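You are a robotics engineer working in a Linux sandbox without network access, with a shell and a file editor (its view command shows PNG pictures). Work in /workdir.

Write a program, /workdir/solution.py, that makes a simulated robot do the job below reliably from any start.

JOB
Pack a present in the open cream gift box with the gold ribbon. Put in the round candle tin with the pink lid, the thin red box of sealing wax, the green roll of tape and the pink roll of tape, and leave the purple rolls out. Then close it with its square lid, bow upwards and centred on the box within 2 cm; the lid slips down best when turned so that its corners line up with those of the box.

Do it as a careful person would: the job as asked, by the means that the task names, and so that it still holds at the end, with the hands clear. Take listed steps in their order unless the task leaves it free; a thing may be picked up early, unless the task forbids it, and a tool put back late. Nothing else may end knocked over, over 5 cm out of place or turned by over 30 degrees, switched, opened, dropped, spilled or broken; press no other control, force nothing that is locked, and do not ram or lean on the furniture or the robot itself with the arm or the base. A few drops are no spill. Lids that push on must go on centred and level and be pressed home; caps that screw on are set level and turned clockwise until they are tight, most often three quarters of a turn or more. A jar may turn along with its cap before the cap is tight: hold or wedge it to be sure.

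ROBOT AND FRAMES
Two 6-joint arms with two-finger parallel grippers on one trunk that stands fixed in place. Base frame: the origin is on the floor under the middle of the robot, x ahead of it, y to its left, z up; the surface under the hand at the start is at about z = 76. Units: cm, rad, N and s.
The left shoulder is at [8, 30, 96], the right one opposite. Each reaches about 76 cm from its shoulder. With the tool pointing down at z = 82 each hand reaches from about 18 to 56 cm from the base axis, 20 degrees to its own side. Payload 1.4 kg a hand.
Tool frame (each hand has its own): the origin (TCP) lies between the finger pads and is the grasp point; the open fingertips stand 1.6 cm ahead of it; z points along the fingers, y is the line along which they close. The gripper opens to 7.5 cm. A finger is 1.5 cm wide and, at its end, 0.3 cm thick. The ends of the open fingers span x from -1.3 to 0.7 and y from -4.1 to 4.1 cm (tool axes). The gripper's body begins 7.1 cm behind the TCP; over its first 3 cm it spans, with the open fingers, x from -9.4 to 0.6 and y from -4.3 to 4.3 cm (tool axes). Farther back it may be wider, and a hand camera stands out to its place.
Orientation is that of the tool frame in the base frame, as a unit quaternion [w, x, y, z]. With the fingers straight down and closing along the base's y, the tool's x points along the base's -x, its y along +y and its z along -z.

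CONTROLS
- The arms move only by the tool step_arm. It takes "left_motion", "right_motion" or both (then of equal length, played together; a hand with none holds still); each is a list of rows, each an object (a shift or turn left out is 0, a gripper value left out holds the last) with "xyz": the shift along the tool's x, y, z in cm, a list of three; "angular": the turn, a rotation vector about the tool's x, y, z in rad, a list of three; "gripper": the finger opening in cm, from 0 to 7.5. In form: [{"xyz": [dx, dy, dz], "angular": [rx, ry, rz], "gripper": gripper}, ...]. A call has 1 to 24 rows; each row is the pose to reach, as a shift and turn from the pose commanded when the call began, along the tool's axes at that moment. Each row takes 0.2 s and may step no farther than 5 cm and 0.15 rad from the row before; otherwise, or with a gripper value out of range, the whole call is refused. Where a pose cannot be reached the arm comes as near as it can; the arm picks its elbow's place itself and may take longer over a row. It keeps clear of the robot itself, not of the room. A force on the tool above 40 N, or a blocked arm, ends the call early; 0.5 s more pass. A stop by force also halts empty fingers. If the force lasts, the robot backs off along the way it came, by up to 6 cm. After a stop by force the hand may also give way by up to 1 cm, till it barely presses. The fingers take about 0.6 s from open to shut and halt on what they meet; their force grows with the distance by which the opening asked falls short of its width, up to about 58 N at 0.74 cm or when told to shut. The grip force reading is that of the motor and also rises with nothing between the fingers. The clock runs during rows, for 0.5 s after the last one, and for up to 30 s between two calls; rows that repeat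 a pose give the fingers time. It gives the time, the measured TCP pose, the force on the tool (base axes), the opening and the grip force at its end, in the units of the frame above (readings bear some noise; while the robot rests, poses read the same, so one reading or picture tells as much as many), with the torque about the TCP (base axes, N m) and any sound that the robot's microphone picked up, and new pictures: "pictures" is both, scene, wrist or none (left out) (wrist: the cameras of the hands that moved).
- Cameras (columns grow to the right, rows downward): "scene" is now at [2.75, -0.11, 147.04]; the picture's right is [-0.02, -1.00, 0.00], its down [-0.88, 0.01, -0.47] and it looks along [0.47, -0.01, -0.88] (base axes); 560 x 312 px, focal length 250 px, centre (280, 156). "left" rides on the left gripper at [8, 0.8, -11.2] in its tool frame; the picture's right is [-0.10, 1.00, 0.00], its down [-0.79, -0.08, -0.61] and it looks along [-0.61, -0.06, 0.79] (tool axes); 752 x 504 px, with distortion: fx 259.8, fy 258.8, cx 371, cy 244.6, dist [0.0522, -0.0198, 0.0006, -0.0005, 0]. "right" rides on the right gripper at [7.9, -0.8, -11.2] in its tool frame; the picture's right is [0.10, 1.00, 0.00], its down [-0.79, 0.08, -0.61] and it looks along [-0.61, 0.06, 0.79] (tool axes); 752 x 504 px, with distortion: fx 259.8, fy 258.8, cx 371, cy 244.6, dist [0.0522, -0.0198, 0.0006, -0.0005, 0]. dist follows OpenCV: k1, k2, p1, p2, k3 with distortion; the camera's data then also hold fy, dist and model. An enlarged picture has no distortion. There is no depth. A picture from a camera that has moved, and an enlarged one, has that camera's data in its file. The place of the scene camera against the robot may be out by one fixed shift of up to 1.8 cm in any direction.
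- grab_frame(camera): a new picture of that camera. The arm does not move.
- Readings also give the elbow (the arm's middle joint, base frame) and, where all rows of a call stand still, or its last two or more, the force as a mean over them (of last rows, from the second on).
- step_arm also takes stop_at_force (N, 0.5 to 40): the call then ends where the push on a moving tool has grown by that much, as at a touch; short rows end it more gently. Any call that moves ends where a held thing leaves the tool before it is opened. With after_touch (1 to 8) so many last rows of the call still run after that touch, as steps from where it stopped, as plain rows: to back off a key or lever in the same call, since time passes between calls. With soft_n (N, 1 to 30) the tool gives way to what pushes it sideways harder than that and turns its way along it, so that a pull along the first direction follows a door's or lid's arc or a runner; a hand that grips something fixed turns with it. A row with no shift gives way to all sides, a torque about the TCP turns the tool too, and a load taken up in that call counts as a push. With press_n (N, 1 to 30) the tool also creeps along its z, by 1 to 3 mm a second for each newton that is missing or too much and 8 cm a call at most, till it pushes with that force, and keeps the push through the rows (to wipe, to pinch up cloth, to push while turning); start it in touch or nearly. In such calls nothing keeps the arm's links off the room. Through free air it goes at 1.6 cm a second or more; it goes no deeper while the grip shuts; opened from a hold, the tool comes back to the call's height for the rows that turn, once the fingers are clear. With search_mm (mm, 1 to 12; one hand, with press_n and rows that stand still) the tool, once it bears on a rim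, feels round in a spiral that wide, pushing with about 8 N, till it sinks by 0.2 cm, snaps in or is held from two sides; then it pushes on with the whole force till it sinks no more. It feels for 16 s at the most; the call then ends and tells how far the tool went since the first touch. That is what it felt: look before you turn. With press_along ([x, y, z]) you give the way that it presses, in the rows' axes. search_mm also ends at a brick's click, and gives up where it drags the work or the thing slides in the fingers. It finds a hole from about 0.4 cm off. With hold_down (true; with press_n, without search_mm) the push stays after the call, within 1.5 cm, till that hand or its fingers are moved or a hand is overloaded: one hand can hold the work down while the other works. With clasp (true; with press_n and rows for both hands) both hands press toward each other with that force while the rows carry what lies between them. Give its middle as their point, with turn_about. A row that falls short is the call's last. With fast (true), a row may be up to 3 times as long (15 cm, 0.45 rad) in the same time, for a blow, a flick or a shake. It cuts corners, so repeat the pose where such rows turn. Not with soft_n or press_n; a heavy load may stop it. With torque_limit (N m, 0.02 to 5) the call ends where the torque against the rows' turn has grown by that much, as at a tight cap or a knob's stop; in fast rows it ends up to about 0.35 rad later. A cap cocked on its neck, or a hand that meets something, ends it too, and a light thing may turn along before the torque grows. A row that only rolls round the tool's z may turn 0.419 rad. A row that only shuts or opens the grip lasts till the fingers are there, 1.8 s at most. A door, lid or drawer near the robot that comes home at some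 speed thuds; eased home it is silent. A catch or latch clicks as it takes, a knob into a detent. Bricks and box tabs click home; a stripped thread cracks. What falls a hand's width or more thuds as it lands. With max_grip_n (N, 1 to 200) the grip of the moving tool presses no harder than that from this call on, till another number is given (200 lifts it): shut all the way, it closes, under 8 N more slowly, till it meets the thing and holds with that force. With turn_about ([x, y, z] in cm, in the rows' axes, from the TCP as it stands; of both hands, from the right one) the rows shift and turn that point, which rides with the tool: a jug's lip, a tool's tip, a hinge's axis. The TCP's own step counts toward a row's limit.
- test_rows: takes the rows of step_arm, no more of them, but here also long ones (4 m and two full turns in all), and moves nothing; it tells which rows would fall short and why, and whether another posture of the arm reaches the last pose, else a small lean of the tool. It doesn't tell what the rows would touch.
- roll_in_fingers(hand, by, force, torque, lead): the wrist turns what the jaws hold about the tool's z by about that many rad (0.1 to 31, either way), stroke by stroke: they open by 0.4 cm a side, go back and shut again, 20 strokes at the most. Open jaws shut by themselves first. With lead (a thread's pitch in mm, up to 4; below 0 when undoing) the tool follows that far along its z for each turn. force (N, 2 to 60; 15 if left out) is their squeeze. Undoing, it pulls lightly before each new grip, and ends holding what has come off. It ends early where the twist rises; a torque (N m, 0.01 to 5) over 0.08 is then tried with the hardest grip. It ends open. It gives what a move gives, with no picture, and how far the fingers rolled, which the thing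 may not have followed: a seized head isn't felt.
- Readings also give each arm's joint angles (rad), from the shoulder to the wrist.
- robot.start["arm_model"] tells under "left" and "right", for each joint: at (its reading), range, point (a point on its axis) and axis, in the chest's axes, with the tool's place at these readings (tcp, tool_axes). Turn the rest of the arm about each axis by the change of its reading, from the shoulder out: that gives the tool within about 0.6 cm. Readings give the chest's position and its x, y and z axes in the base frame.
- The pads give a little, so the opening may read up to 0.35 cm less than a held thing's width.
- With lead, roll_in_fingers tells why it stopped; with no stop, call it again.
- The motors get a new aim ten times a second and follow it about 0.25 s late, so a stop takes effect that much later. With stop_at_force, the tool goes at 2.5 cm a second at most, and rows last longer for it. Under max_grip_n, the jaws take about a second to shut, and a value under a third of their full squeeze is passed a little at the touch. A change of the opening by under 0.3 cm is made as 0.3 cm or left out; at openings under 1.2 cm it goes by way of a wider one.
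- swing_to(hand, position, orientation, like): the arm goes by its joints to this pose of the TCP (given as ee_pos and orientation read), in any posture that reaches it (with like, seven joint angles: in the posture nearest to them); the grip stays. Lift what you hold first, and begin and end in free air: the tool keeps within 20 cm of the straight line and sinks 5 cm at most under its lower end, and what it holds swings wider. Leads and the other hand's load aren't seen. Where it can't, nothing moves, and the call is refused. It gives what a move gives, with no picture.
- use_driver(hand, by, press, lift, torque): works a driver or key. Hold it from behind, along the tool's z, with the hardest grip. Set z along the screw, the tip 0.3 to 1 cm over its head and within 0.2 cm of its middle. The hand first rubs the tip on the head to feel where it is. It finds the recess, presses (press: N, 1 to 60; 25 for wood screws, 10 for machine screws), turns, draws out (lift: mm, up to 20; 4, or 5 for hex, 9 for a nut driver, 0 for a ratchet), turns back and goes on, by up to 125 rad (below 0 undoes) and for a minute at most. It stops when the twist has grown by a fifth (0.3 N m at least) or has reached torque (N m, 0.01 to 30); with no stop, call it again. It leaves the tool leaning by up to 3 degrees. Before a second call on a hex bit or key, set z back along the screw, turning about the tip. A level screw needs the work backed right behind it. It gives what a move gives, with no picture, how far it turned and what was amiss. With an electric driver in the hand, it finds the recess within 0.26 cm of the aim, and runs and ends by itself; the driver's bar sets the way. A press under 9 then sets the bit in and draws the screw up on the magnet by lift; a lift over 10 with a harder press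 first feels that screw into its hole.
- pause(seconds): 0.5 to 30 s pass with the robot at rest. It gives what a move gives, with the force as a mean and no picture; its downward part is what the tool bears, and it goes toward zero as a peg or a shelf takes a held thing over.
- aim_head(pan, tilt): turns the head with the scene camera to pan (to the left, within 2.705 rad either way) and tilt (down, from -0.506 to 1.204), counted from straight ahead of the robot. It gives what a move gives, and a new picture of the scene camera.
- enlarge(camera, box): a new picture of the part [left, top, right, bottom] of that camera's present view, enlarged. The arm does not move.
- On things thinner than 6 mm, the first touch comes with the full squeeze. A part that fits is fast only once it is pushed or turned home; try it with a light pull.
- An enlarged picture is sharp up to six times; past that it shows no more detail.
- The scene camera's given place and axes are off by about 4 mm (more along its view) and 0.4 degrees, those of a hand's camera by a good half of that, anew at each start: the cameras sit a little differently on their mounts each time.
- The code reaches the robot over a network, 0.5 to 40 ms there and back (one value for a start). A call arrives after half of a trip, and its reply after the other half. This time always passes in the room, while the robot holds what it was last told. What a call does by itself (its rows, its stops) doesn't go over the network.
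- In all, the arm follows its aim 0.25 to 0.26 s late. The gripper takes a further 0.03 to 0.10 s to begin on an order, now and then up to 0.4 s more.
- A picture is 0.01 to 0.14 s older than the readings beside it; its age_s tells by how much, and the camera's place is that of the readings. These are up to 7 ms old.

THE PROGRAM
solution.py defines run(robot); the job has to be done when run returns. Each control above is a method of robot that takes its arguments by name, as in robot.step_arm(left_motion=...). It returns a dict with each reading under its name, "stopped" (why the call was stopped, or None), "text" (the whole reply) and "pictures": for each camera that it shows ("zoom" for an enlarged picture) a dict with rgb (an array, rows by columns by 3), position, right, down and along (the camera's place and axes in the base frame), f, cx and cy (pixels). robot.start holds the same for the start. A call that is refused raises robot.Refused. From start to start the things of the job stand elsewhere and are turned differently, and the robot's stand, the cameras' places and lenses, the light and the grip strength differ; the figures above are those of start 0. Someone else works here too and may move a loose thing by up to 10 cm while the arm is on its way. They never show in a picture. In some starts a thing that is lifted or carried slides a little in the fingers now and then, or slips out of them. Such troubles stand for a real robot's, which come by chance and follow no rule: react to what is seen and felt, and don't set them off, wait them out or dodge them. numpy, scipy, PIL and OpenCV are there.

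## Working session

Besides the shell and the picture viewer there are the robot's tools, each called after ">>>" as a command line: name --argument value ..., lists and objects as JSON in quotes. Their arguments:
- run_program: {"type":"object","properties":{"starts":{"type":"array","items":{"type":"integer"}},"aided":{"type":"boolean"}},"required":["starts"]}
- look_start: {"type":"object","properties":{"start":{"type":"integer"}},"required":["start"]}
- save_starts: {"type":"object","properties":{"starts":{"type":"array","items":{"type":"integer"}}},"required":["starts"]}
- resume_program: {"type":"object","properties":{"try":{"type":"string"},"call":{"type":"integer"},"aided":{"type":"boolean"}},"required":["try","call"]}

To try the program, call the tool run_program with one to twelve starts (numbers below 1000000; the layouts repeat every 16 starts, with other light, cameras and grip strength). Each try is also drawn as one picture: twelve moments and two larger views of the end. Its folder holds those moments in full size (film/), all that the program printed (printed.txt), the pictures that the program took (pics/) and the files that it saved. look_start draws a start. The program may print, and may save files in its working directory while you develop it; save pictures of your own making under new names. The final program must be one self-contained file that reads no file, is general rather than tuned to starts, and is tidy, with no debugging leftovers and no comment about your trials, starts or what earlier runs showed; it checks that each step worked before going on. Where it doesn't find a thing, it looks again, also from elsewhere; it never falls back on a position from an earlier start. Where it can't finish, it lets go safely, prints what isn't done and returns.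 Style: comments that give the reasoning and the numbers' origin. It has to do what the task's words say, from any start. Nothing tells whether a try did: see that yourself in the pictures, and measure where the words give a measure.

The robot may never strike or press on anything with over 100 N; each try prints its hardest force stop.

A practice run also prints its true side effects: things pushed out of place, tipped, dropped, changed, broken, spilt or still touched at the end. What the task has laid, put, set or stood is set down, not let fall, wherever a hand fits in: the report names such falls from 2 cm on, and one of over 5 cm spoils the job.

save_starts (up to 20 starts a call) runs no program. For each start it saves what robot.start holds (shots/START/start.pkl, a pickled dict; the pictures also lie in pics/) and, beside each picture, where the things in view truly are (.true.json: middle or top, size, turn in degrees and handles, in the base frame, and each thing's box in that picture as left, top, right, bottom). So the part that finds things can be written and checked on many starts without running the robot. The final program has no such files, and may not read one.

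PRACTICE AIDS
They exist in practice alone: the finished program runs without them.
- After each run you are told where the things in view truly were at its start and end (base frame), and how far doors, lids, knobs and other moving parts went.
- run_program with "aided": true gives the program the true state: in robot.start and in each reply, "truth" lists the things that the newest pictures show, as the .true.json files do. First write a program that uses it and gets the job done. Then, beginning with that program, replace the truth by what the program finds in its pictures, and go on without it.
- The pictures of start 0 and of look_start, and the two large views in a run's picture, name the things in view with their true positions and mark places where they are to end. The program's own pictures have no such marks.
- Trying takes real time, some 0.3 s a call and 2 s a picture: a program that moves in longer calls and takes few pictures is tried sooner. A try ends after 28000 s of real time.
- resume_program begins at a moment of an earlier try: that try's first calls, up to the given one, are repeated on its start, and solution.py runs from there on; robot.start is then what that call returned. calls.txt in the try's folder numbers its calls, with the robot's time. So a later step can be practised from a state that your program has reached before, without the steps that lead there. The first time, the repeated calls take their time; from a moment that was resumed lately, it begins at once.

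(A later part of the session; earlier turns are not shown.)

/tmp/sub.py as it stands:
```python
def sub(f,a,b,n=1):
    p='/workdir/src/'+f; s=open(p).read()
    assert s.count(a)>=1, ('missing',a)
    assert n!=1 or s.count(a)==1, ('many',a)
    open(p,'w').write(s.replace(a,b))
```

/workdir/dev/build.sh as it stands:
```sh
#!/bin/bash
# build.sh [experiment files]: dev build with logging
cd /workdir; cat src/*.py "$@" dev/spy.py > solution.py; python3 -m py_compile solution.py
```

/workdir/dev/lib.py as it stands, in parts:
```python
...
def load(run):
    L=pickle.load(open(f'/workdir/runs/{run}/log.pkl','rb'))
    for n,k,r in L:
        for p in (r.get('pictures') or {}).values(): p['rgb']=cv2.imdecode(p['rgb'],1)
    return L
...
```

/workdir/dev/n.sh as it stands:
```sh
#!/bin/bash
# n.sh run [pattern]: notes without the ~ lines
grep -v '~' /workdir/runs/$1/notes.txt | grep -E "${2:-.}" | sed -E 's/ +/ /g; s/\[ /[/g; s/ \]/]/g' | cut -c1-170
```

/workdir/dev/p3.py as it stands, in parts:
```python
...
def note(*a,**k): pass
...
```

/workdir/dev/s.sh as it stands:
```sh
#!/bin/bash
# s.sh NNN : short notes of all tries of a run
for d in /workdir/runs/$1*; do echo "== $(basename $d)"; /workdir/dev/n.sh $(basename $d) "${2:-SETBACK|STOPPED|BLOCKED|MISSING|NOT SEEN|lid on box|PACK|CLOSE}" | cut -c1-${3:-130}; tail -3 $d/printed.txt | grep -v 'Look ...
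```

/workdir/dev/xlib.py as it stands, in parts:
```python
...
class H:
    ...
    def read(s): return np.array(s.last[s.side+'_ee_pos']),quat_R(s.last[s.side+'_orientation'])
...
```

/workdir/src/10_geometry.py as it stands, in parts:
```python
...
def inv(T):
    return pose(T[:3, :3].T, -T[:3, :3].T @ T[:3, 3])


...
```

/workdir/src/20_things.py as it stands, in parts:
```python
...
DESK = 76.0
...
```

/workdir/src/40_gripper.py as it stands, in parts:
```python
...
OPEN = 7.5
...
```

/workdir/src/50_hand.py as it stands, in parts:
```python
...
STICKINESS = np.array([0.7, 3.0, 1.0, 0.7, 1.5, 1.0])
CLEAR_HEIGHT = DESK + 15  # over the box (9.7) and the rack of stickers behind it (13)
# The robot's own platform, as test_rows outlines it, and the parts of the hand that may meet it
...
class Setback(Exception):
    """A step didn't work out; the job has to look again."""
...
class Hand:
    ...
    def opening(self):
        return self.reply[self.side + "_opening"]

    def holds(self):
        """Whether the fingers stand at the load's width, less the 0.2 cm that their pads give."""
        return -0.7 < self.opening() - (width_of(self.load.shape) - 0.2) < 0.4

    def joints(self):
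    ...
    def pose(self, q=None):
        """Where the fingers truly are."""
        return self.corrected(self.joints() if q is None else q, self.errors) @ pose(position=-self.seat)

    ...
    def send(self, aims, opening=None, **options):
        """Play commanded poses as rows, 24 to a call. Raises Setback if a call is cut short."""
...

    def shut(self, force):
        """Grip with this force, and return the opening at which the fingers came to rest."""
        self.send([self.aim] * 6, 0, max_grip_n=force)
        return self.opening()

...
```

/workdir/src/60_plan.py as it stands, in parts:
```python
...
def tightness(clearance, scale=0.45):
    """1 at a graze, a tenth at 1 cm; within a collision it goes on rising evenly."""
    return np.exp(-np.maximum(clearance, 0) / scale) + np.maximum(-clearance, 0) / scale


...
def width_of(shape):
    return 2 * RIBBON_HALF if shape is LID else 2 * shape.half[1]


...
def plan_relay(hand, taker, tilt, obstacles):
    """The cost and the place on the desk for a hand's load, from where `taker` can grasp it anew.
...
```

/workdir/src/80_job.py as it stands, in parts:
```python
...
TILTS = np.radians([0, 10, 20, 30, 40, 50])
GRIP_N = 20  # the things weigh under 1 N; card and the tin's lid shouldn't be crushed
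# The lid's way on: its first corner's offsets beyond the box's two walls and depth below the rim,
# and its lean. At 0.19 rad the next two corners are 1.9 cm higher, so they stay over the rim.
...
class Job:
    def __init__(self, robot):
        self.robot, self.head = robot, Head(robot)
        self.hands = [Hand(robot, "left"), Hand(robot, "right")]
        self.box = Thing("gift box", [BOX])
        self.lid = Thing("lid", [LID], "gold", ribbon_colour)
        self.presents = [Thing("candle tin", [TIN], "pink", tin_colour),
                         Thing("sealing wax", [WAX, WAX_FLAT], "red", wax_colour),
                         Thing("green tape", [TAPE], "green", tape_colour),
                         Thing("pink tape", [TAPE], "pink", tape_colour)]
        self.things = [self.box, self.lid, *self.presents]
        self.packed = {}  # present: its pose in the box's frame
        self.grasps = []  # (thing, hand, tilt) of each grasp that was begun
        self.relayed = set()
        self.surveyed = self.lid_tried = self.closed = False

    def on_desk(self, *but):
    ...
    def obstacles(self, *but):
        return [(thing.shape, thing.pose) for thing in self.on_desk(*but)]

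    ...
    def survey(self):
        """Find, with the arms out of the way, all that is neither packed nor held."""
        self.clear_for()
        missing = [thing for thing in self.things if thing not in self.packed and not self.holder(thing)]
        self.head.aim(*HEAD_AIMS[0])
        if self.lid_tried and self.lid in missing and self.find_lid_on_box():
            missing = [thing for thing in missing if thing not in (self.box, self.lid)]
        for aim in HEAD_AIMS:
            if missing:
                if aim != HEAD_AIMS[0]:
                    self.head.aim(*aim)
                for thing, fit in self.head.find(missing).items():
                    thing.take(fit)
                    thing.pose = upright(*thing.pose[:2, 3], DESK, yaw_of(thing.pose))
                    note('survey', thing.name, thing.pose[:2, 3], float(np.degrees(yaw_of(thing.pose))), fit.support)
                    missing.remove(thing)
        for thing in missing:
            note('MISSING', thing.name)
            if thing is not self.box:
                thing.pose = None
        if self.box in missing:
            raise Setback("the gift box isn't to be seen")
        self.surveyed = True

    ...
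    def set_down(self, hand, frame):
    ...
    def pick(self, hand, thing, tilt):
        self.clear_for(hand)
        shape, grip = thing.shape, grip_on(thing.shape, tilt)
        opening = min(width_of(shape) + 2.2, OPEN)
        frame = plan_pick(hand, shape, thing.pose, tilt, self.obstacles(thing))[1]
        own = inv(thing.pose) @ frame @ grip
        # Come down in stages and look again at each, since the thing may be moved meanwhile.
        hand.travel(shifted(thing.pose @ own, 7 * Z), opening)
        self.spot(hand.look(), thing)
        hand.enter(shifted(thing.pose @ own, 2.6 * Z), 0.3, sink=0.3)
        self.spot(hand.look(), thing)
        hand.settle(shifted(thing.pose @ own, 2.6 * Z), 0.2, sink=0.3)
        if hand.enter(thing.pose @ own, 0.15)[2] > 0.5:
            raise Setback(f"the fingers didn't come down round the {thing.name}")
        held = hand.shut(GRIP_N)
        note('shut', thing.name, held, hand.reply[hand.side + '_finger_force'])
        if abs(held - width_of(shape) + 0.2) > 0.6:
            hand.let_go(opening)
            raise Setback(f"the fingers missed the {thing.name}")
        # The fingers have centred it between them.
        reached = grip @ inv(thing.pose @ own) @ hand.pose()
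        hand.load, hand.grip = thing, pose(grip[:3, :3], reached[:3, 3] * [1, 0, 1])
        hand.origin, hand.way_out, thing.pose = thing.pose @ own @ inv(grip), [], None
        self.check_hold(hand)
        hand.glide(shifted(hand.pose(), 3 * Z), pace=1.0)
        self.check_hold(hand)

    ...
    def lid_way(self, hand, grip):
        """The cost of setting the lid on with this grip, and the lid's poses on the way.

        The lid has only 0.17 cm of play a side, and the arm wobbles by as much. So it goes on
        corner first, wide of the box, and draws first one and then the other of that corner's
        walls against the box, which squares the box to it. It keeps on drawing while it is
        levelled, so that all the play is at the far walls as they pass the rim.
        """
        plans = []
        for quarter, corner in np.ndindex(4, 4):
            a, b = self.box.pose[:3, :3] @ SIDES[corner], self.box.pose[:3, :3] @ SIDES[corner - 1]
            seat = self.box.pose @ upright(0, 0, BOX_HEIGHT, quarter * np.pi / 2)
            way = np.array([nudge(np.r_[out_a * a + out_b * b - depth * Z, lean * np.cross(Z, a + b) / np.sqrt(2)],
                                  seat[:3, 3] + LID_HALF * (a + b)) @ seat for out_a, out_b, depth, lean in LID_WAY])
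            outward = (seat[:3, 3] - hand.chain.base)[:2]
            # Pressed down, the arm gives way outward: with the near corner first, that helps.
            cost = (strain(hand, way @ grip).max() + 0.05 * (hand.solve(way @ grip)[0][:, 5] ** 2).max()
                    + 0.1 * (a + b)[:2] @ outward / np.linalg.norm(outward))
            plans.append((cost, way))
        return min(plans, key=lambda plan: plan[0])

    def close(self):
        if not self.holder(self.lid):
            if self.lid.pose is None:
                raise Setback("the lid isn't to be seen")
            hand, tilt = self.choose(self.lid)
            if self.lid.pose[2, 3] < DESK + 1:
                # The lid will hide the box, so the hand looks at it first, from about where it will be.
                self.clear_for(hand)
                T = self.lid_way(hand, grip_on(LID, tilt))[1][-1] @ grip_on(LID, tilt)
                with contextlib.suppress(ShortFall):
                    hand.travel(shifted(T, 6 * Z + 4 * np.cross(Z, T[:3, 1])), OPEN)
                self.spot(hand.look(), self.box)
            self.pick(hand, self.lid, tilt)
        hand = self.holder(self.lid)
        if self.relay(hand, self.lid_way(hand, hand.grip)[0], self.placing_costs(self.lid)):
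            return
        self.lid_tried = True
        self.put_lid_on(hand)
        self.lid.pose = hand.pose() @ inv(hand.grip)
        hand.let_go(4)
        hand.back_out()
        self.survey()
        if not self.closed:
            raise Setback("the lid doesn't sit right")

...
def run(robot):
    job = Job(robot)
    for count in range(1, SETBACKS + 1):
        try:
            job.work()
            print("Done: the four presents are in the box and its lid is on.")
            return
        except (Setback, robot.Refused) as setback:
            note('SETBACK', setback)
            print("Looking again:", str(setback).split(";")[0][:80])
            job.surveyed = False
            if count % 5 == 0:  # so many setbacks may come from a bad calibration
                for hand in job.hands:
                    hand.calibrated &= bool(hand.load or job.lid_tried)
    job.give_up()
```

```bash
cd /workdir && cat > /tmp/e.py <<'E'
exec(open('/tmp/sub.py').read())
sub('50_hand.py','''        """Whether the fingers stand at the load's width, less the 0.2 cm that their pads give."""
        return -0.7 < self.opening() - (width_of(self.load.shape) - 0.2) < 0.4
''','''        """Whether the fingers squeeze, at the load's width less the 0.2 cm that their pads give."""
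        return (self.reply[self.side + "_finger_force"] > GRIP_N / 4
                and -0.7 < self.opening() - (width_of(self.load.shape) - 0.2) < 0.4)
''')
sub('50_hand.py','''    def shut(self, force):
        """Grip with this force, and return the opening at which the fingers came to rest."""
        self.send([self.aim] * 6, 0, max_grip_n=force)
''','''    def shut(self):
        """Grip, and return the opening at which the fingers came to rest."""
        self.send([self.aim] * 6, 0, max_grip_n=GRIP_N)
''')
sub('80_job.py',"hand.shut(GRIP_N)","hand.shut()")
sub('80_job.py',"GRIP_N = 20  # the things weigh under 1 N; card and the tin's lid shouldn't be crushed\n","")
sub('50_hand.py',"CLEAR_HEIGHT = DESK","GRIP_N = 20  # the things weigh under 1 N; card and the tin's lid shouldn't be crushed\nCLEAR_HEIGHT = DESK")
sub('80_job.py',"""        self.surveyed = self.lid_tried = self.closed = False
""","""        self.box_home = None  # where the box stood when the lid was first brought to it
        self.surveyed = self.closed = False
""")
sub('80_job.py',"if self.lid_tried and self.lid in missing","if self.box_home is not None and self.lid in missing")
sub('80_job.py',"""        self.lid_tried = True
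""","""        if self.box_home is None:
            self.box_home = self.box.pose[:3, 3]
""")
sub('80_job.py',"hand.calibrated &= bool(hand.load or job.lid_tried)","hand.calibrated &= bool(hand.load) or job.box_home is not None")
sub('80_job.py',"""                    + 0.1 * (a + b)[:2] @ outward / np.linalg.norm(outward))
""","""                    + 0.1 * (a + b)[:2] @ outward / np.linalg.norm(outward))
            if self.box_home is not None:  # a try that fails leaves the box drawn 2.5 cm aside
                cost += 0.5 * tightness(4.5 - np.linalg.norm(self.box.pose[:3, 3] - 1.8 * (a + b) - self.box_home))
""")
E
python3 /tmp/e.py; cat dev/x_lid.py | head -30; cat dev/xlib.py | head -20; cat runs/022_start111/calls.txt | head -5; ls runs/022_start111
```

```text
def _truth(job):
    r = job.head.robot.grab_frame(camera="scene")
    t = {x['name']: x for x in r['truth']}
    return t.get('gift box'), t.get('box lid')
def _rel(job, tag):
    b, l = _truth(job)
    note(tag, 'lid-box', np.array(l['centre']) - b['centre'], 'yaw', wrap(l['yaw'] - b['yaw'], 90), 'tilt', l['tilt'], b['tilt'], 'box', np.array(b['centre'][:2]), b['yaw'])
    return b, l
_put = Job.put_lid_on
def _trials(job, hand):
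    box0 = job.box.pose; b0, _ = _truth(job)
    for dx, dy, yaw in TRIALS:
        b, _ = _truth(job)
        note('---', dx, dy, yaw, np.array(b['centre'][:2]))
        job.box.pose = upright(*(box0[:2, 3] + np.array(b['centre'][:2]) - b0['centre'][:2] + (dx, dy)), DESK, yaw_of(box0) + np.radians(b['yaw'] - b0['yaw'] + yaw))
        try:
            _put(job, hand)
            _rel(job, 'END')
            if (dx, dy, yaw) != TRIALS[-1]: hand.glide(shifted(hand.pose(), 4 * Z), pace=0.7)
        except Setback as e:
            note('SETBACK', e); _rel(job, 'FAIL')
Job.put_lid_on = _trials
TRIALS = [(0, 0, 0), (.35, .35, 0), (-.35, -.35, 0), (.35, -.35, 2), (-.35, .35, -2), (0, 0, 0.01)]
import pickle
DOWN=np.diag([-1.,1,-1])
def Rz(a): return axrot([0,0,1],np.radians(a))
def Ry(a): return axrot([0,1,0],np.radians(a))
def Rx(a): return axrot([1,0,0],np.radians(a))
def proj(c,P):
    d=np.asarray(P,float)-c['position']
    return np.array([c['cx']+c['f']*(d@c['right'])/(d@c['along']), c['cy']+c['f']*(d@c['down'])/(d@c['along'])])
def slim(r):
    return {k:v for k,v in r.items() if k!='text'}
class H:
    def __init__(s,robot,side):
        s.r=robot;s.side=side;s.A=Arm(robot.start,side);s.last=robot.start
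        s.p,s.R=s.read()
    def read(s): return np.array(s.last[s.side+'_ee_pos']),quat_R(s.last[s.side+'_orientation'])
    def q(s): return np.array(s.last[s.side+'_joint angles'])[s.A.idx]
    def swing(s,p,R):
        s.last=s.r.swing_to(hand=s.side,position=[float(x) for x in p],orientation=R_quat(R)); s.p=np.array(p,float);s.R=R; return s.last
    def go(s,p,R=None,g=None,step=3.0,hold=0,**kw):
        R=s.R if R is None else R
1 1.6 s pause
2 3.9 s step_arm
3 6.2 s step_arm
4 7.4 s aim_head
5 7.4 s enlarge
calls.txt
film
film.png
log.pkl
notes.txt
pics
printed.txt
solution.py
```

```bash
cd /workdir && cat > dev/x_drop.py <<'E'

_rng = np.random.default_rng()
_dropped = {}
_play = Hand.play
def _xplay(hand, postures, opening=None, pace=3.5):
    t = hand.load
    if t is not None and opening is None and len(postures) > 6 and t.name not in _dropped:
        _dropped[t.name] = 1
        share = _rng.choice([0.12, 0.25, 0.5, 0.8, 1.0])
        _play(hand, postures[:max(1, int(share * len(postures)))], None, pace)
        note('XDROP', t.name, float(share), (hand.pose() @ inv(hand.grip))[:3, 3])
        hand.send([hand.aim] * 3, min(hand.opening() + 0.7, OPEN))
        hand.send([hand.aim] * 3, 0)
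        raise Setback("dropped")
    _play(hand, postures, opening, pace)
Hand.play = _xplay
E
cat > dev/x_relay.py <<'E'

RELAY = -0.6
def _xrelay(self, hand, cost, placing):
    thing, best = hand.load, min(placing, key=placing.get)
    if thing in self.relayed: return False
    self.relayed.add(thing)
    detour, frame = plan_relay(hand, *best, self.obstacles())
    note('RELAY', thing.name, float(cost), float(placing[best]), float(detour), frame[:3, 3], best[0].side)
    if detour > 1: return False
    self.set_down(hand, frame)
    return True
Job.relay = _xrelay
_ch = Job.choose
def _xchoose(self, thing):
    global RELAY
    RELAY = 0.4
    try: return _ch(self, thing)
    finally: RELAY = -0.6
Job.choose = _xchoose
E
dev/build.sh dev/x_drop.py
```

```text
(no output)
```

>>> run_program --starts '[0,1,2,3,4,5,6,7]' --aided true

```text
start 0: the program ran to its end; ended at 506 s after 434 calls; force stops 0; side effects: none; picture: runs/023_start0/film.png
truly, at the start (base frame, cm): rose candle tin middle [55.0, 18.0, 76.8], turned -90.0 degrees; gift box middle [48.4, 0.8, 80.8], turned -90.0 degrees; sealing wax box middle [38.1, 16.7, 78.3], turned 61.0 degrees; washi tape roll middle [34.9, 1.8, 76.7], turned 8.0 degrees; washi tape roll middle [35.5, -7.0, 76.7], turned -22.0 degrees; box lid middle [42.1, -20.1, 78.6], turned -159.0 degrees; polishing block middle [50.0, 40.0, 78.6], turned -90.0 degrees; rose tin lid middle [55.0, 18.0, 77.4], turned -90.0 degrees; eraser middle [58.5, 32.5, 76.6], turned -20.0 degrees; sticker pack middle [59.6, -20.5, 81.7], turned -90.0 degrees; card drawer middle [48.0, 28.3, 65.9], slid to 0.0 (shut 0.0, open 30.0); polish tin lid middle [50.0, 49.5, 78.3], turned -90.0 degrees; tape drawer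 middle [48.0, -26.0, 65.9], slid to 0.0 (shut 0.0, open 30.0); beeswax polish tin middle [50.0, 49.5, 77.3], turned -90.0 degrees; sticker pack middle [62.4, -20.0, 81.9], turned -90.0 degrees; kraft card middle [60.0, -42.0, 76.0], turned -93.0 degrees
truly, at the end (base frame, cm): gift box middle [48.3, 0.8, 80.8], turned -90.0 degrees; sealing wax box middle [46.2, 4.2, 81.9], turned 90.0 degrees; washi tape roll middle [34.9, 1.8, 76.7], turned 8.0 degrees; washi tape roll middle [35.5, -7.0, 76.7], turned -22.0 degrees; box lid middle [42.1, -20.1, 78.6], turned -159.0 degrees; polishing block middle [50.0, 40.0, 78.6], turned -90.0 degrees; polish tin lid middle [50.0, 49.5, 78.3], turned -90.0 degrees; beeswax polish tin middle [50.0, 49.5, 77.3], turned -90.0 degrees; eraser middle [58.5, 32.5, 76.6], turned -20.0 degrees; wooden rubber stamp middle [59.0, -55.0, 79.9], turned -90.0 degrees; kraft card middle [60.0, -42.0, 76.0], turned -93.0 degrees; tester pad middle [63.8, 42.0, 76.3], turned -86.0 degrees; card drawer middle [48.0, 28.3, 65.9], slid to 0.0 (shut 0.0, open 30.0); sticker pack middle [59.6, -20.5, 81.7], turned -90.0 degrees; tape drawer middle [48.0, -26.0, 65.9], slid to 0.0 (shut 0.0, open 30.0); sticker pack middle [62.4, -20.0, 81.9], turned -90.0 degrees
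truly, parts that move: card drawer slides from 0 (shut) to 300 (open) mm: 0 at the start, 0 to 0 on the way, 0 at the end; tape drawer slides from 0 (shut) to 300 (open) mm: 0 at the start, 0 to 0 on the way, 0 at the end; bow notebook cover turns from 0 (shut) to 180 (open) degrees: -0 at the start, -0 to -0 on the way, -0 at the end
Looking again: stopped in row 4 (left hand): the held thing left the tool
Looking again: dropped
Looking again: dropped
Looking again: the sealing wax isn't to be seen
Looking again: the sealing wax isn't to be seen
Looking again: the sealing wax isn't to be seen
Looking again: the sealing wax isn't to be seen
Looking again: the sealing wax isn't to be seen
Looking again: the sealing wax isn't to be seen
Looking again: the sealing wax isn't to be seen
Looking again: the sealing wax isn't to be seen
Looking again: the sealing wax isn't to be seen
Looking again: the sealing wax isn't to be seen
Looking again: the sealing wax isn't to be seen
Not done: the sealing wax isn't in the box; the green tape isn't in the box; the pink tape isn't in the box; the box isn't closed

start 1: the program ran to its end; ended at 404 s after 307 calls; force stops 0; side effects: none; picture: runs/023_start1/film.png
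truly, at the start (base frame, cm): rose candle tin middle [60.0, 13.0, 76.8], turned -90.0 degrees; gift box middle [58.4, -4.6, 80.8], turned 59.0 degrees; sealing wax box middle [41.6, 1.6, 78.3], turned 151.0 degrees; washi tape roll middle [35.0, -8.2, 76.7], turned 160.0 degrees; washi tape roll middle [38.4, -18.8, 76.7], turned 74.0 degrees; box lid middle [52.5, -39.3, 78.6], turned -92.0 degrees; polishing block middle [55.0, 35.0, 78.6], turned -90.0 degrees; polish tin lid middle [55.0, 44.5, 78.3], turned -90.0 degrees; beeswax polish tin middle [55.0, 44.5, 77.3], turned -90.0 degrees; tape drawer middle [53.0, -31.0, 65.9], slid to 0.0 (shut 0.0, open 30.0); sticker pack middle [64.6, -25.5, 81.7], turned -90.0 degrees; eraser middle [63.5, 27.5, 76.6], turned -20.0 degrees; card drawer middle [53.0, 23.3, 65.9], slid to 0.0 (shut 0.0, open 30.0); rose tin lid middle [60.0, 13.0, 77.4], turned -90.0 degrees; sticker pack middle [67.4, -25.0, 81.9], turned -90.0 degrees; sticker pack middle [68.8, -24.5, 82.1], turned -90.0 degrees
truly, at the end (base frame, cm): rose candle tin middle [58.6, -3.2, 77.4], turned 127.0 degrees; gift box middle [58.4, -4.6, 80.8], turned 59.0 degrees; sealing wax box middle [41.6, 1.6, 78.3], turned 151.0 degrees; washi tape roll middle [35.0, -8.2, 76.7], turned 160.0 degrees; washi tape roll middle [38.4, -18.8, 76.7], turned 74.0 degrees; box lid middle [52.5, -39.3, 78.6], turned -92.0 degrees; polish tin lid middle [55.1, 44.7, 78.3], turned -104.0 degrees; polishing block middle [55.0, 35.0, 78.6], turned -90.0 degrees; beeswax polish tin middle [55.3, 44.6, 77.3], turned -90.0 degrees; duster middle [58.5, 57.5, 80.6], turned 0.0 degrees; kraft card middle [65.0, -47.0, 76.0], turned -93.0 degrees; eraser middle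 [63.5, 27.5, 76.6], turned -20.0 degrees; sticker pack middle [64.6, -25.5, 81.7], turned -90.0 degrees; tape drawer middle [53.0, -31.0, 65.9], slid to 0.0 (shut 0.0, open 30.0); wooden rubber stamp middle [64.0, -60.0, 79.9], turned -90.0 degrees; tester pad middle [68.8, 37.0, 76.3], turned -86.0 degrees
truly, parts that move: tape drawer slides from 0 (shut) to 300 (open) mm: 0 at the start, 0 to 0 on the way, 0 at the end; card drawer slides from 0 (shut) to 300 (open) mm: 0 at the start, 0 to 0 on the way, 0 at the end; bow notebook cover turns from 0 (shut) to 180 (open) degrees: -0 at the start, -0 to -0 on the way, -0 at the end
Looking again: dropped
Looking again: the candle tin isn't where it was
Looking again: the fingers didn't come down round the candle tin
Looking again: the candle tin isn't where it was
Looking again: the candle tin isn't where it was
Looking again: the fingers didn't come down round the candle tin
Looking again: the candle tin isn't where it was
Looking again: the candle tin isn't where it was
Looking again: the fingers didn't come down round the candle tin
Looking again: the fingers didn't come down round the candle tin
Looking again: the candle tin isn't where it was
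Looking again: the candle tin isn't where it was
Looking again: the fingers didn't come down round the candle tin
Looking again: the candle tin isn't where it was
Not done: the candle tin isn't in the box; the sealing wax isn't in the box; the green tape isn't in the box; the pink tape isn't in the box; the box isn't closed

start 2: the program ran to its end; ended at 419 s after 267 calls; force stops 0; side effects: none; picture: runs/023_start2/film.png
truly, at the start (base frame, cm): rose candle tin middle [50.0, 18.0, 76.8], turned -90.0 degrees; gift box middle [49.2, 0.3, 80.8], turned -152.0 degrees; sealing wax box middle [27.0, 26.1, 78.3], turned -154.0 degrees; washi tape roll middle [28.4, 11.6, 76.7], turned 37.0 degrees; washi tape roll middle [27.0, -2.1, 76.7], turned 34.0 degrees; box lid middle [32.8, -21.7, 78.6], turned 82.0 degrees; polishing block middle [45.0, 40.0, 78.6], turned -90.0 degrees; eraser middle [53.5, 32.5, 76.6], turned -20.0 degrees; sticker pack middle [54.6, -20.5, 81.7], turned -90.0 degrees; rose tin lid middle [50.0, 18.0, 77.4], turned -90.0 degrees; sticker pack middle [57.4, -20.0, 81.9], turned -90.0 degrees; polish tin lid middle [45.0, 49.5, 78.3], turned -90.0 degrees; sticker pack middle [58.8, -19.5, 82.1], turned -90.0 degrees; card drawer middle [43.0, 28.3, 65.9], slid to 0.0 (shut 0.0, open 30.0); kraft card middle [55.0, -42.0, 76.0], turned -93.0 degrees; tape drawer middle [43.0, -26.0, 65.9], slid to 0.0 (shut 0.0, open 30.0)
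truly, at the end (base frame, cm): gift box middle [49.7, 0.6, 80.8], turned -151.0 degrees; box lid middle [49.6, 0.6, 85.7], turned 119.0 degrees; polishing block middle [45.0, 40.0, 78.6], turned -90.0 degrees; polish tin lid middle [45.0, 49.5, 78.3], turned -90.0 degrees; beeswax polish tin middle [45.0, 49.5, 77.3], turned -90.0 degrees; kraft card middle [55.0, -42.0, 76.0], turned -93.0 degrees; eraser middle [53.5, 32.5, 76.6], turned -20.0 degrees; wooden rubber stamp middle [54.0, -55.0, 79.9], turned -90.0 degrees; duster middle [48.5, 62.5, 80.6], turned 0.0 degrees; tester pad middle [58.8, 42.0, 76.3], turned -86.0 degrees; sticker pack middle [54.6, -20.5, 81.7], turned -90.0 degrees; sticker pack middle [57.4, -20.0, 81.9], turned -90.0 degrees; card drawer middle [43.0, 28.3, 65.9], slid to 0.0 (shut 0.0, open 30.0); sticker pack middle [58.8, -19.5, 82.1], turned -90.0 degrees; tape drawer middle [43.0, -26.0, 65.9], slid to 0.0 (shut 0.0, open 30.0); sticker pack middle [63.2, -21.8, 82.5], turned -90.0 degrees
truly, parts that move: card drawer slides from 0 (shut) to 300 (open) mm: 0 at the start, 0 to 0 on the way, 0 at the end; tape drawer slides from 0 (shut) to 300 (open) mm: 0 at the start, 0 to 0 on the way, 0 at the end; bow notebook cover turns from 0 (shut) to 180 (open) degrees: -0 at the start, -0 to -0 on the way, -0 at the end
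Looking again: dropped
Looking again: dropped
Looking again: dropped
Looking again: dropped
Looking again: dropped
Done: the four presents are in the box and its lid is on.

start 3: the program ran to its end; ended at 566 s after 395 calls; force stops 0; side effects: none; picture: runs/023_start3/film.png
truly, at the start (base frame, cm): rose candle tin middle [55.0, 13.0, 76.8], turned -90.0 degrees; gift box middle [53.2, -6.9, 80.8], turned -114.0 degrees; sealing wax box middle [43.0, 14.5, 78.3], turned 163.0 degrees; washi tape roll middle [31.2, 11.6, 76.7], turned -26.0 degrees; washi tape roll middle [39.9, -5.1, 76.7], turned 112.0 degrees; box lid middle [45.0, -42.1, 78.6], turned 80.0 degrees; polishing block middle [50.0, 35.0, 78.6], turned -90.0 degrees; polish tin lid middle [50.0, 44.5, 78.3], turned -90.0 degrees; beeswax polish tin middle [50.0, 44.5, 77.3], turned -90.0 degrees; sticker pack middle [59.6, -25.5, 81.7], turned -90.0 degrees; eraser middle [58.5, 27.5, 76.6], turned -20.0 degrees; tape drawer middle [48.0, -31.0, 65.9], slid to 0.0 (shut 0.0, open 30.0); sticker pack middle [62.4, -25.0, 81.9], turned -90.0 degrees; sticker pack middle [63.8, -24.5, 82.1], turned -90.0 degrees; card drawer middle [48.0, 23.3, 65.9], slid to 0.0 (shut 0.0, open 30.0); rose tin lid middle [55.0, 13.0, 77.4], turned -90.0 degrees
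truly, at the end (base frame, cm): rose candle tin middle [54.7, -9.8, 77.2], turned -156.0 degrees; gift box middle [53.3, -6.6, 80.8], turned -113.0 degrees; washi tape roll middle [55.5, -9.3, 79.0], turned -142.0 degrees; box lid middle [53.2, -6.6, 85.7], turned -114.0 degrees; polish tin lid middle [50.0, 44.5, 78.3], turned -90.0 degrees; polishing block middle [50.0, 35.0, 78.6], turned -90.0 degrees; beeswax polish tin middle [50.0, 44.5, 77.3], turned -90.0 degrees; duster middle [53.5, 57.5, 80.6], turned 0.0 degrees; kraft card middle [60.0, -47.0, 76.0], turned -93.0 degrees; sticker pack middle [59.6, -25.5, 81.7], turned -90.0 degrees; eraser middle [58.5, 27.5, 76.6], turned -20.0 degrees; wooden rubber stamp middle [59.0, -60.0, 79.9], turned -90.0 degrees; sticker pack middle [62.4, -25.0, 81.9], turned -90.0 degrees; tester pad middle [63.8, 37.0, 76.3], turned -86.0 degrees; tape drawer middle [48.0, -31.0, 65.9], slid to 0.0 (shut 0.0, open 30.0); sticker pack middle [63.8, -24.5, 82.1], turned -90.0 degrees
truly, parts that move: tape drawer slides from 0 (shut) to 300 (open) mm: 0 at the start, 0 to 0 on the way, 0 at the end; card drawer slides from 0 (shut) to 300 (open) mm: 0 at the start, 0 to 0 on the way, 0 at the end; bow notebook cover turns from 0 (shut) to 180 (open) degrees: -0 at the start, -0 to -0 on the way, -0 at the end
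Looking again: dropped
Looking again: stopped in row 6 (left hand): the held thing left the tool
Looking again: the fingers didn't come down round the sealing wax
Looking again: stopped in row 4 (right hand): the held thing left the tool
Looking again: dropped
Looking again: dropped
Looking again: dropped
Looking again: dropped
Done: the four presents are in the box and its lid is on.

start 4: the program ran to its end; ended at 487 s after 328 calls; force stops 0; side effects: none; picture: runs/023_start4/film.png
truly, at the start (base frame, cm): rose candle tin middle [55.0, 13.0, 76.8], turned -90.0 degrees; gift box middle [48.9, 1.1, 80.8], turned 97.0 degrees; sealing wax box middle [29.8, 19.1, 78.3], turned -17.0 degrees; washi tape roll middle [34.8, -4.8, 76.7], turned -89.0 degrees; washi tape roll middle [43.7, -12.2, 76.7], turned -11.0 degrees; box lid middle [42.5, -38.1, 78.6], turned 96.0 degrees; polishing block middle [50.0, 35.0, 78.6], turned -90.0 degrees; polish tin lid middle [50.0, 44.5, 78.3], turned -90.0 degrees; beeswax polish tin middle [50.0, 44.5, 77.3], turned -90.0 degrees; sticker pack middle [59.6, -25.5, 81.7], turned -90.0 degrees; eraser middle [58.5, 27.5, 76.6], turned -20.0 degrees; sticker pack middle [62.4, -25.0, 81.9], turned -90.0 degrees; tape drawer middle [48.0, -31.0, 65.9], slid to 0.0 (shut 0.0, open 30.0); card drawer middle [48.0, 23.3, 65.9], slid to 0.0 (shut 0.0, open 30.0); sticker pack middle [63.8, -24.5, 82.1], turned -90.0 degrees; rose tin lid middle [55.0, 13.0, 77.4], turned -90.0 degrees
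truly, at the end (base frame, cm): gift box middle [51.2, 2.0, 80.8], turned 100.0 degrees; sealing wax box middle [50.8, 3.9, 78.7], turned -51.0 degrees; washi tape roll middle [52.6, -0.1, 79.0], turned -145.0 degrees; washi tape roll middle [48.1, -2.4, 77.1], turned 61.0 degrees; box lid middle [51.2, 2.0, 85.7], turned -170.0 degrees; polish tin lid middle [50.0, 44.5, 78.3], turned -90.0 degrees; beeswax polish tin middle [50.0, 44.5, 77.3], turned -90.0 degrees; polishing block middle [50.0, 35.0, 78.6], turned -90.0 degrees; duster middle [53.5, 57.5, 80.6], turned 0.0 degrees; kraft card middle [60.0, -47.0, 76.0], turned -93.0 degrees; sticker pack middle [59.6, -25.5, 81.7], turned -90.0 degrees; eraser middle [58.5, 27.5, 76.6], turned -20.0 degrees; tester pad middle [63.8, 37.0, 76.3], turned -86.0 degrees; wooden rubber stamp middle [59.0, -60.0, 79.9], turned -90.0 degrees; tape drawer middle [48.0, -31.0, 65.9], slid to 0.0 (shut 0.0, open 30.0); sticker pack middle [62.4, -25.0, 81.9], turned -90.0 degrees
truly, parts that move: tape drawer slides from 0 (shut) to 300 (open) mm: 0 at the start, 0 to 0 on the way, 0 at the end; card drawer slides from 0 (shut) to 300 (open) mm: 0 at the start, 0 to 0 on the way, 0 at the end; bow notebook cover turns from 0 (shut) to 180 (open) degrees: -0 at the start, -0 to -0 on the way, -0 at the end
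Looking again: dropped
Looking again: dropped
Looking again: the green tape isn't where it was
Looking again: dropped
Looking again: dropped
Looking again: dropped
Looking again: the lid caught on the rim
Done: the four presents are in the box and its lid is on.

start 5: the program ran to its end; ended at 411 s after 282 calls; force stops 0; side effects: none; picture: runs/023_start5/film.png
truly, at the start (base frame, cm): rose candle tin middle [60.0, 18.0, 76.8], turned -90.0 degrees; gift box middle [55.3, -7.7, 80.8], turned -92.0 degrees; sealing wax box middle [49.5, 20.1, 78.3], turned 140.0 degrees; washi tape roll middle [44.3, 4.4, 76.7], turned -21.0 degrees; washi tape roll middle [37.1, 5.0, 76.7], turned 161.0 degrees; box lid middle [40.4, -30.9, 78.6], turned -124.0 degrees; rose tin lid middle [60.0, 18.0, 77.4], turned -90.0 degrees; card drawer middle [53.0, 28.3, 65.9], slid to 0.0 (shut 0.0, open 30.0); tape drawer middle [53.0, -26.0, 65.9], slid to 0.0 (shut 0.0, open 30.0); eraser middle [63.5, 32.5, 76.6], turned -20.0 degrees; polish tin lid middle [55.0, 49.5, 78.3], turned -90.0 degrees; beeswax polish tin middle [55.0, 49.5, 77.3], turned -90.0 degrees; sticker pack middle [64.6, -20.5, 81.7], turned -90.0 degrees; sticker pack middle [67.4, -20.0, 81.9], turned -90.0 degrees; kraft card middle [65.0, -42.0, 76.0], turned -93.0 degrees; sticker pack middle [68.8, -19.5, 82.1], turned -90.0 degrees
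truly, at the end (base frame, cm): rose candle tin middle [53.7, -6.2, 77.4], turned 53.0 degrees; gift box middle [55.4, -7.2, 80.8], turned -91.0 degrees; sealing wax box middle [57.8, -7.8, 78.7], turned 154.0 degrees; washi tape roll middle [54.4, -5.7, 79.0], turned -67.0 degrees; washi tape roll middle [52.3, -10.6, 78.2], turned 15.0 degrees; box lid middle [55.3, -7.2, 85.7], turned 179.0 degrees; polishing block middle [55.0, 40.0, 78.6], turned -90.0 degrees; polish tin lid middle [55.0, 49.5, 78.3], turned -90.0 degrees; beeswax polish tin middle [55.0, 49.5, 77.3], turned -90.0 degrees; duster middle [58.5, 62.5, 80.6], turned 0.0 degrees; kraft card middle [65.0, -42.0, 76.0], turned -93.0 degrees; eraser middle [63.5, 32.5, 76.6], turned -20.0 degrees; wooden rubber stamp middle [64.0, -55.0, 79.9], turned -90.0 degrees; sticker pack middle [64.6, -20.5, 81.7], turned -90.0 degrees; tester pad middle [68.8, 42.0, 76.3], turned -86.0 degrees; tape drawer middle [53.0, -26.0, 65.9], slid to 0.0 (shut 0.0, open 30.0)
truly, parts that move: card drawer slides from 0 (shut) to 300 (open) mm: 0 at the start, 0 to 0 on the way, 0 at the end; tape drawer slides from 0 (shut) to 300 (open) mm: 0 at the start, 0 to 0 on the way, 0 at the end; bow notebook cover turns from 0 (shut) to 180 (open) degrees: -0 at the start, -0 to -0 on the way, -0 at the end
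Looking again: dropped
Looking again: dropped
Looking again: the green tape isn't where it was
Looking again: dropped
Looking again: dropped
Looking again: dropped
Done: the four presents are in the box and its lid is on.

start 6: the program ran to its end; ended at 471 s after 308 calls; force stops 0; side effects: none; picture: runs/023_start6/film.png
truly, at the start (base frame, cm): rose candle tin middle [60.0, 18.0, 76.8], turned -90.0 degrees; gift box middle [59.9, 0.0, 80.8], turned 138.0 degrees; sealing wax box middle [46.3, 27.6, 78.3], turned -101.0 degrees; washi tape roll middle [37.2, 12.9, 76.7], turned -71.0 degrees; washi tape roll middle [39.3, -2.1, 76.7], turned -13.0 degrees; box lid middle [46.9, -21.5, 78.6], turned -74.0 degrees; rose tin lid middle [60.0, 18.0, 77.4], turned -90.0 degrees; card drawer middle [53.0, 28.3, 65.9], slid to 0.0 (shut 0.0, open 30.0); tape drawer middle [53.0, -26.0, 65.9], slid to 0.0 (shut 0.0, open 30.0); polish tin lid middle [55.0, 49.5, 78.3], turned -90.0 degrees; eraser middle [63.5, 32.5, 76.6], turned -20.0 degrees; beeswax polish tin middle [55.0, 49.5, 77.3], turned -90.0 degrees; sticker pack middle [64.6, -20.5, 81.7], turned -90.0 degrees; sticker pack middle [67.4, -20.0, 81.9], turned -90.0 degrees; kraft card middle [65.0, -42.0, 76.0], turned -93.0 degrees; sticker pack middle [68.8, -19.5, 82.1], turned -90.0 degrees
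truly, at the end (base frame, cm): gift box middle [60.2, 0.2, 80.8], turned 138.0 degrees; box lid middle [60.2, 0.2, 85.7], turned -42.0 degrees; polishing block middle [55.0, 40.0, 78.6], turned -90.0 degrees; polish tin lid middle [55.0, 49.5, 78.3], turned -90.0 degrees; beeswax polish tin middle [55.0, 49.5, 77.3], turned -90.0 degrees; duster middle [58.5, 62.5, 80.6], turned 0.0 degrees; eraser middle [63.5, 32.5, 76.6], turned -20.0 degrees; wooden rubber stamp middle [64.0, -55.0, 79.9], turned -90.0 degrees; kraft card middle [65.0, -42.0, 76.0], turned -93.0 degrees; card drawer middle [53.0, 28.3, 65.9], slid to 0.0 (shut 0.0, open 30.0); tester pad middle [68.8, 42.0, 76.3], turned -86.0 degrees; tape drawer middle [53.0, -26.0, 65.9], slid to 0.0 (shut 0.0, open 30.0); sticker pack middle [64.6, -20.5, 81.7], turned -90.0 degrees; sticker pack middle [67.4, -20.0, 81.9], turned -90.0 degrees; sticker pack middle [68.8, -19.5, 82.1], turned -90.0 degrees; sticker pack middle [70.2, -18.7, 81.7], turned -90.0 degrees
truly, parts that move: card drawer slides from 0 (shut) to 300 (open) mm: 0 at the start, 0 to 0 on the way, 0 at the end; tape drawer slides from 0 (shut) to 300 (open) mm: 0 at the start, 0 to 0 on the way, 0 at the end; bow notebook cover turns from 0 (shut) to 180 (open) degrees: -0 at the start, -0 to -0 on the way, -0 at the end; top pink notebook cover turns from 0 (shut) to 180 (open) degrees: -0 at the start, -0 to -0 on the way, -0 at the end
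Looking again: dropped
Looking again: dropped
Looking again: dropped
Looking again: dropped
Looking again: dropped
Done: the four presents are in the box and its lid is on.

start 7: the program ran to its end; ended at 514 s after 344 calls; force stops 0; side effects: none; picture: runs/023_start7/film.png
truly, at the start (base frame, cm): rose candle tin middle [50.0, 13.0, 76.8], turned -90.0 degrees; gift box middle [42.5, -10.0, 80.8], turned -29.0 degrees; sealing wax box middle [29.0, 8.9, 78.3], turned -34.0 degrees; washi tape roll middle [38.2, 7.0, 76.7], turned -78.0 degrees; washi tape roll middle [27.1, -14.2, 76.7], turned -3.0 degrees; box lid middle [35.8, -30.4, 78.6], turned 90.0 degrees; polishing block middle [45.0, 35.0, 78.6], turned -90.0 degrees; sticker pack middle [54.6, -25.5, 81.7], turned -90.0 degrees; polish tin lid middle [45.0, 44.5, 78.3], turned -90.0 degrees; eraser middle [53.5, 27.5, 76.6], turned -20.0 degrees; beeswax polish tin middle [45.0, 44.5, 77.3], turned -90.0 degrees; sticker pack middle [57.4, -25.0, 81.9], turned -90.0 degrees; sticker pack middle [58.8, -24.5, 82.1], turned -90.0 degrees; sticker pack middle [60.2, -23.7, 81.7], turned -90.0 degrees; rose tin lid middle [50.0, 13.0, 77.4], turned -90.0 degrees; tape drawer middle [43.0, -31.0, 65.9], slid to 0.0 (shut 0.0, open 30.0)
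truly, at the end (base frame, cm): rose candle tin middle [44.9, -12.9, 77.2], turned -110.0 degrees; gift box middle [43.7, -9.8, 80.8], turned -30.0 degrees; sealing wax box middle [45.8, -10.6, 78.9], turned -117.0 degrees; washi tape roll middle [45.4, -11.3, 80.4], turned -170.0 degrees; washi tape roll middle [45.4, -11.1, 81.9], turned 37.0 degrees; box lid middle [43.6, -9.8, 85.7], turned 59.0 degrees; polish tin lid middle [45.0, 44.5, 78.3], turned -90.0 degrees; beeswax polish tin middle [45.0, 44.5, 77.3], turned -90.0 degrees; polishing block middle [45.0, 35.0, 78.6], turned -90.0 degrees; duster middle [48.5, 57.5, 80.6], turned 0.0 degrees; sticker pack middle [54.6, -25.5, 81.7], turned -90.0 degrees; kraft card middle [55.0, -47.0, 76.0], turned -93.0 degrees; sticker pack middle [57.4, -25.0, 81.9], turned -90.0 degrees; eraser middle [53.5, 27.5, 76.6], turned -20.0 degrees; tester pad middle [58.8, 37.0, 76.3], turned -86.0 degrees; sticker pack middle [58.8, -24.5, 82.1], turned -90.0 degrees
truly, parts that move: tape drawer slides from 0 (shut) to 300 (open) mm: 0 at the start, 0 to 0 on the way, 0 at the end; card drawer slides from 0 (shut) to 300 (open) mm: 0 at the start, 0 to 0 on the way, 0 at the end; bow notebook cover turns from 0 (shut) to 180 (open) degrees: -0 at the start, -0 to -0 on the way, -0 at the end
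Looking again: dropped
Looking again: dropped
Looking again: the green tape isn't where it was
Looking again: dropped
Looking again: dropped
Looking again: dropped
Done: the four presents are in the box and its lid is on.
```

```bash
cd /workdir && dev/s.sh 023_start0 'XDROP|SETBACK|STOPPED|BLOCKED|MISSING|NOT SEEN|lid on box|PACK|in box|shut' 150 | head -24;  dev/s.sh 023_start1 'XDROP|SETBACK|STOPPED|BLOCKED|MISSING|NOT SEEN|lid on box|PACK|in box|survey can|shut' 150 | head -24; dev/s.sh 023_start3 'XDROP|SETBACK|STOPPED|BLOCKED|MISSING|NOT SEEN|lid on box|PACK|in box|shut' 150; dev/s.sh 023_start4 'XDROP|SETBACK|STOPPED|BLOCKED|MISSING|NOT SEEN|lid on box|PACK|in box|lid s' 150
```

```text
== 023_start0
[36] PACK candle tin left 30. -0.05 -0.05
[45] shut candle tin 6.55 16.
[47] STOPPED stopped in row 4 (left hand): the held thing left the tool; the commanded pose is now the measured one []
[47] SETBACK stopped in row 4 (left hand): the held thing left the tool; the commanded pose is now the measured one
[59] PACK candle tin left 40. -0.01 -0.01
[67] shut candle tin 6.59 17.
[71] XDROP candle tin 0.5 [54.31 17.73 91.3]
[73] SETBACK dropped
[83] PACK candle tin left 50. 0.03 0.
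[92] shut candle tin 6.59 17.5
[115] in box candle tin [2.59 2.53 -0.12] 0.77 [0.92] [1.]
[115] PACK sealing wax left 20. 0.12 0.12
[124] shut sealing wax 1.37 17.3
[128] XDROP sealing wax 0.8 [44.94 5.73 91.53]
[130] SETBACK dropped
[151] MISSING sealing wax
[153] NOT SEEN in box sealing wax
[153] SETBACK the sealing wax isn't to be seen
[174] MISSING sealing wax
[176] NOT SEEN in box sealing wax
[176] SETBACK the sealing wax isn't to be seen
[197] MISSING sealing wax
[224] NOT SEEN in box sealing wax
== 023_start1
[11] survey candle tin [61.46 13.19] 0.02 [1.]
[36] PACK candle tin left 50. 0.06 0.06
[43] shut candle tin 6.61 16.2
[47] XDROP candle tin 0.8 [58.34 1.08 91.84]
[49] SETBACK dropped
[59] survey candle tin [57.46 45.46] -0. [0.98]
[59] PACK candle tin left 40. 0.07 0.07
[61] SETBACK the candle tin isn't where it was
[71] survey candle tin [57.46 45.46] -0. [0.96]
[71] PACK candle tin left 30. 0.1 0.1
[81] SETBACK the fingers didn't come down round the candle tin
[93] survey candle tin [56.61 44.91] -0. [1.]
[93] PACK candle tin left 50. 0.15 0.05
[95] SETBACK the candle tin isn't where it was
[105] survey candle tin [57.29 45.51] -0. [0.96]
[105] PACK candle tin left 40. 0.16 0.06
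[107] SETBACK the candle tin isn't where it was
[117] survey candle tin [57.29 45.5] -0. [0.98]
[142] PACK candle tin left 30. 0.18 0.08
[151] SETBACK the fingers didn't come down round the candle tin
[163] survey candle tin [56.68 44.94] -0. [1.]
[163] PACK candle tin left 40. 0.26 0.06
[165] SETBACK the candle tin isn't where it was
== 023_start3
[36] PACK candle tin right 50. 0.03 0.
[44] shut candle tin 6.58 15.6
[48] XDROP candle tin 0.25 [54.04 12.27 85.31]
[50] SETBACK dropped
[60] PACK candle tin left 40. 0.06 -0.
[70] shut candle tin 6.51 15.7
[74] STOPPED stopped in row 6 (left hand): the held thing left the tool; the commanded pose is now the measured one []
[74] SETBACK stopped in row 6 (left hand): the held thing left the tool; the commanded pose is now the measured one
[86] PACK candle tin left 30. 0.12 0.05
[95] shut candle tin 6.53 15.8
[121] in box candle tin [-2.59 -2.49 -0.24] 1.67 [0.98] [0.9]
[121] PACK sealing wax right 30. 0.21 0.15
[140] SETBACK the fingers didn't come down round the sealing wax
[151] PACK sealing wax right 40. 0.29 0.28
[170] shut sealing wax 1.38 16.
[172] STOPPED stopped in row 4 (right hand): the held thing left the tool; the commanded pose is now the measured one []
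[172] SETBACK stopped in row 4 (right hand): the held thing left the tool; the commanded pose is now the measured one
[183] PACK sealing wax right 30. 0.33 0.14
[190] shut sealing wax 1.38 15.9
[194] XDROP sealing wax 0.12 [42.49 13.97 82.19]
[196] SETBACK dropped
[217] PACK sealing wax right 30. 0.34 0.14
[228] shut sealing wax 1.38 16.5
[244] BLOCKED 0 [0.24 0.23 1.45]
[251] in box sealing wax [1.56 -0.38 -0.4] 0.33 [0.71] [1.]
[251] PACK green tape right 20. 0.19 0.19
[258] shut green tape 4.3 16.1
[262] XDROP green tape 0.8 [49.13 -8.5 91.5]
[264] SETBACK dropped
[276] MISSING green tape
[278] in box green tape [-2.52 3.5 0.67] 0.5 [0.71] [1.]
[278] PACK pink tape right 30. 0.31 0.22
[290] shut pink tape 4.3 15.5
[294] XDROP pink tape 0.5 [41.73 -7.16 91.62]
[296] SETBACK dropped
[303] PACK pink tape right 40. 0.44 0.34
[312] shut pink tape 4.3 16.
[333] in box pink tape [-1.67 -3.15 1.74] 1.23 [1.] [1.]
[333] PACK lid right 40. 0.11 0.02
[346] shut lid 1.54 16.2
[350] XDROP lid 0.5 [47.08 -27.86 93.27]
[352] SETBACK dropped
[359] PACK lid right 30. 0.05 0.03
[371] shut lid 1.56 15.7
[395] lid on box [-0.31 0.8 8.02] 1.73 0.49 [0.93] [1.] [0.22] True
Done: the four presents are in the box and its lid is on.
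== 023_start4
[36] PACK candle tin left 40. 0.06 -0.01
[46] XDROP candle tin 0.12 [56.2 13.13 83.77]
[48] SETBACK dropped
[58] PACK candle tin left 50. 0.04 -0.01
[92] in box candle tin [2.44 -2.55 -0.12] 0.34 [0.91] [0.96]
[92] PACK sealing wax right 20. 0.13 0.13
[103] XDROP sealing wax 0.5 [35.81 15.99 91.79]
[105] SETBACK dropped
[114] PACK sealing wax right 30. 0.15 0.15
[140] in box sealing wax [-0.11 1.96 0.04] 1. [0.81] [1.]
[140] PACK green tape left 40. 0.14 0.12
[145] SETBACK the green tape isn't where it was
[154] PACK green tape left 50. 0.19 0.17
[164] XDROP green tape 0.25 [38.26 3.07 87.]
[166] SETBACK dropped
[174] PACK green tape left 30. 0.25 0.12
[200] in box green tape [0.97 -2.23 2.14] 0.15 [0.94] [1.]
[200] PACK pink tape right 40. 0.16 0.14
[218] XDROP pink tape 0.8 [47.98 -1.76 91.44]
[220] SETBACK dropped
[239] MISSING pink tape
[253] in box pink tape [-3.89 -3.65 0.28] 0.42 [0.87] [1.]
[253] PACK lid right 30. 0.05 -0.01
[266] XDROP lid 0.5 [49.22 -26.9 91.56]
[268] SETBACK dropped
[275] PACK lid right 40. 0.07 0.03
[293] lid step [-0.15 -0.05 0.1]
[296] lid step [-0.04 0.02 -0.05]
[299] lid step [-0.02 -0.01 0.06]
[301] lid sunk [0.19 0.24 1.06 0.04 0.03 0.07]
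[301] SETBACK the lid caught on the rim
[314] lid step [-0.01 -0.05 -0.1]
[317] lid step [0.04 -0.06 -0.04]
[319] lid step [-0.03 0.15 -0.12]
[321] lid sunk [0.03 0.03 0.53 0. -0.01 0.01]
[323] lid seated [0.62 -0.23 0.18]
[328] lid on box [-0.41 0. 7.39] 0.49 -0.15 [0.86] [1.] [0.27] True
Done: the four presents are in the box and its lid is on.
```

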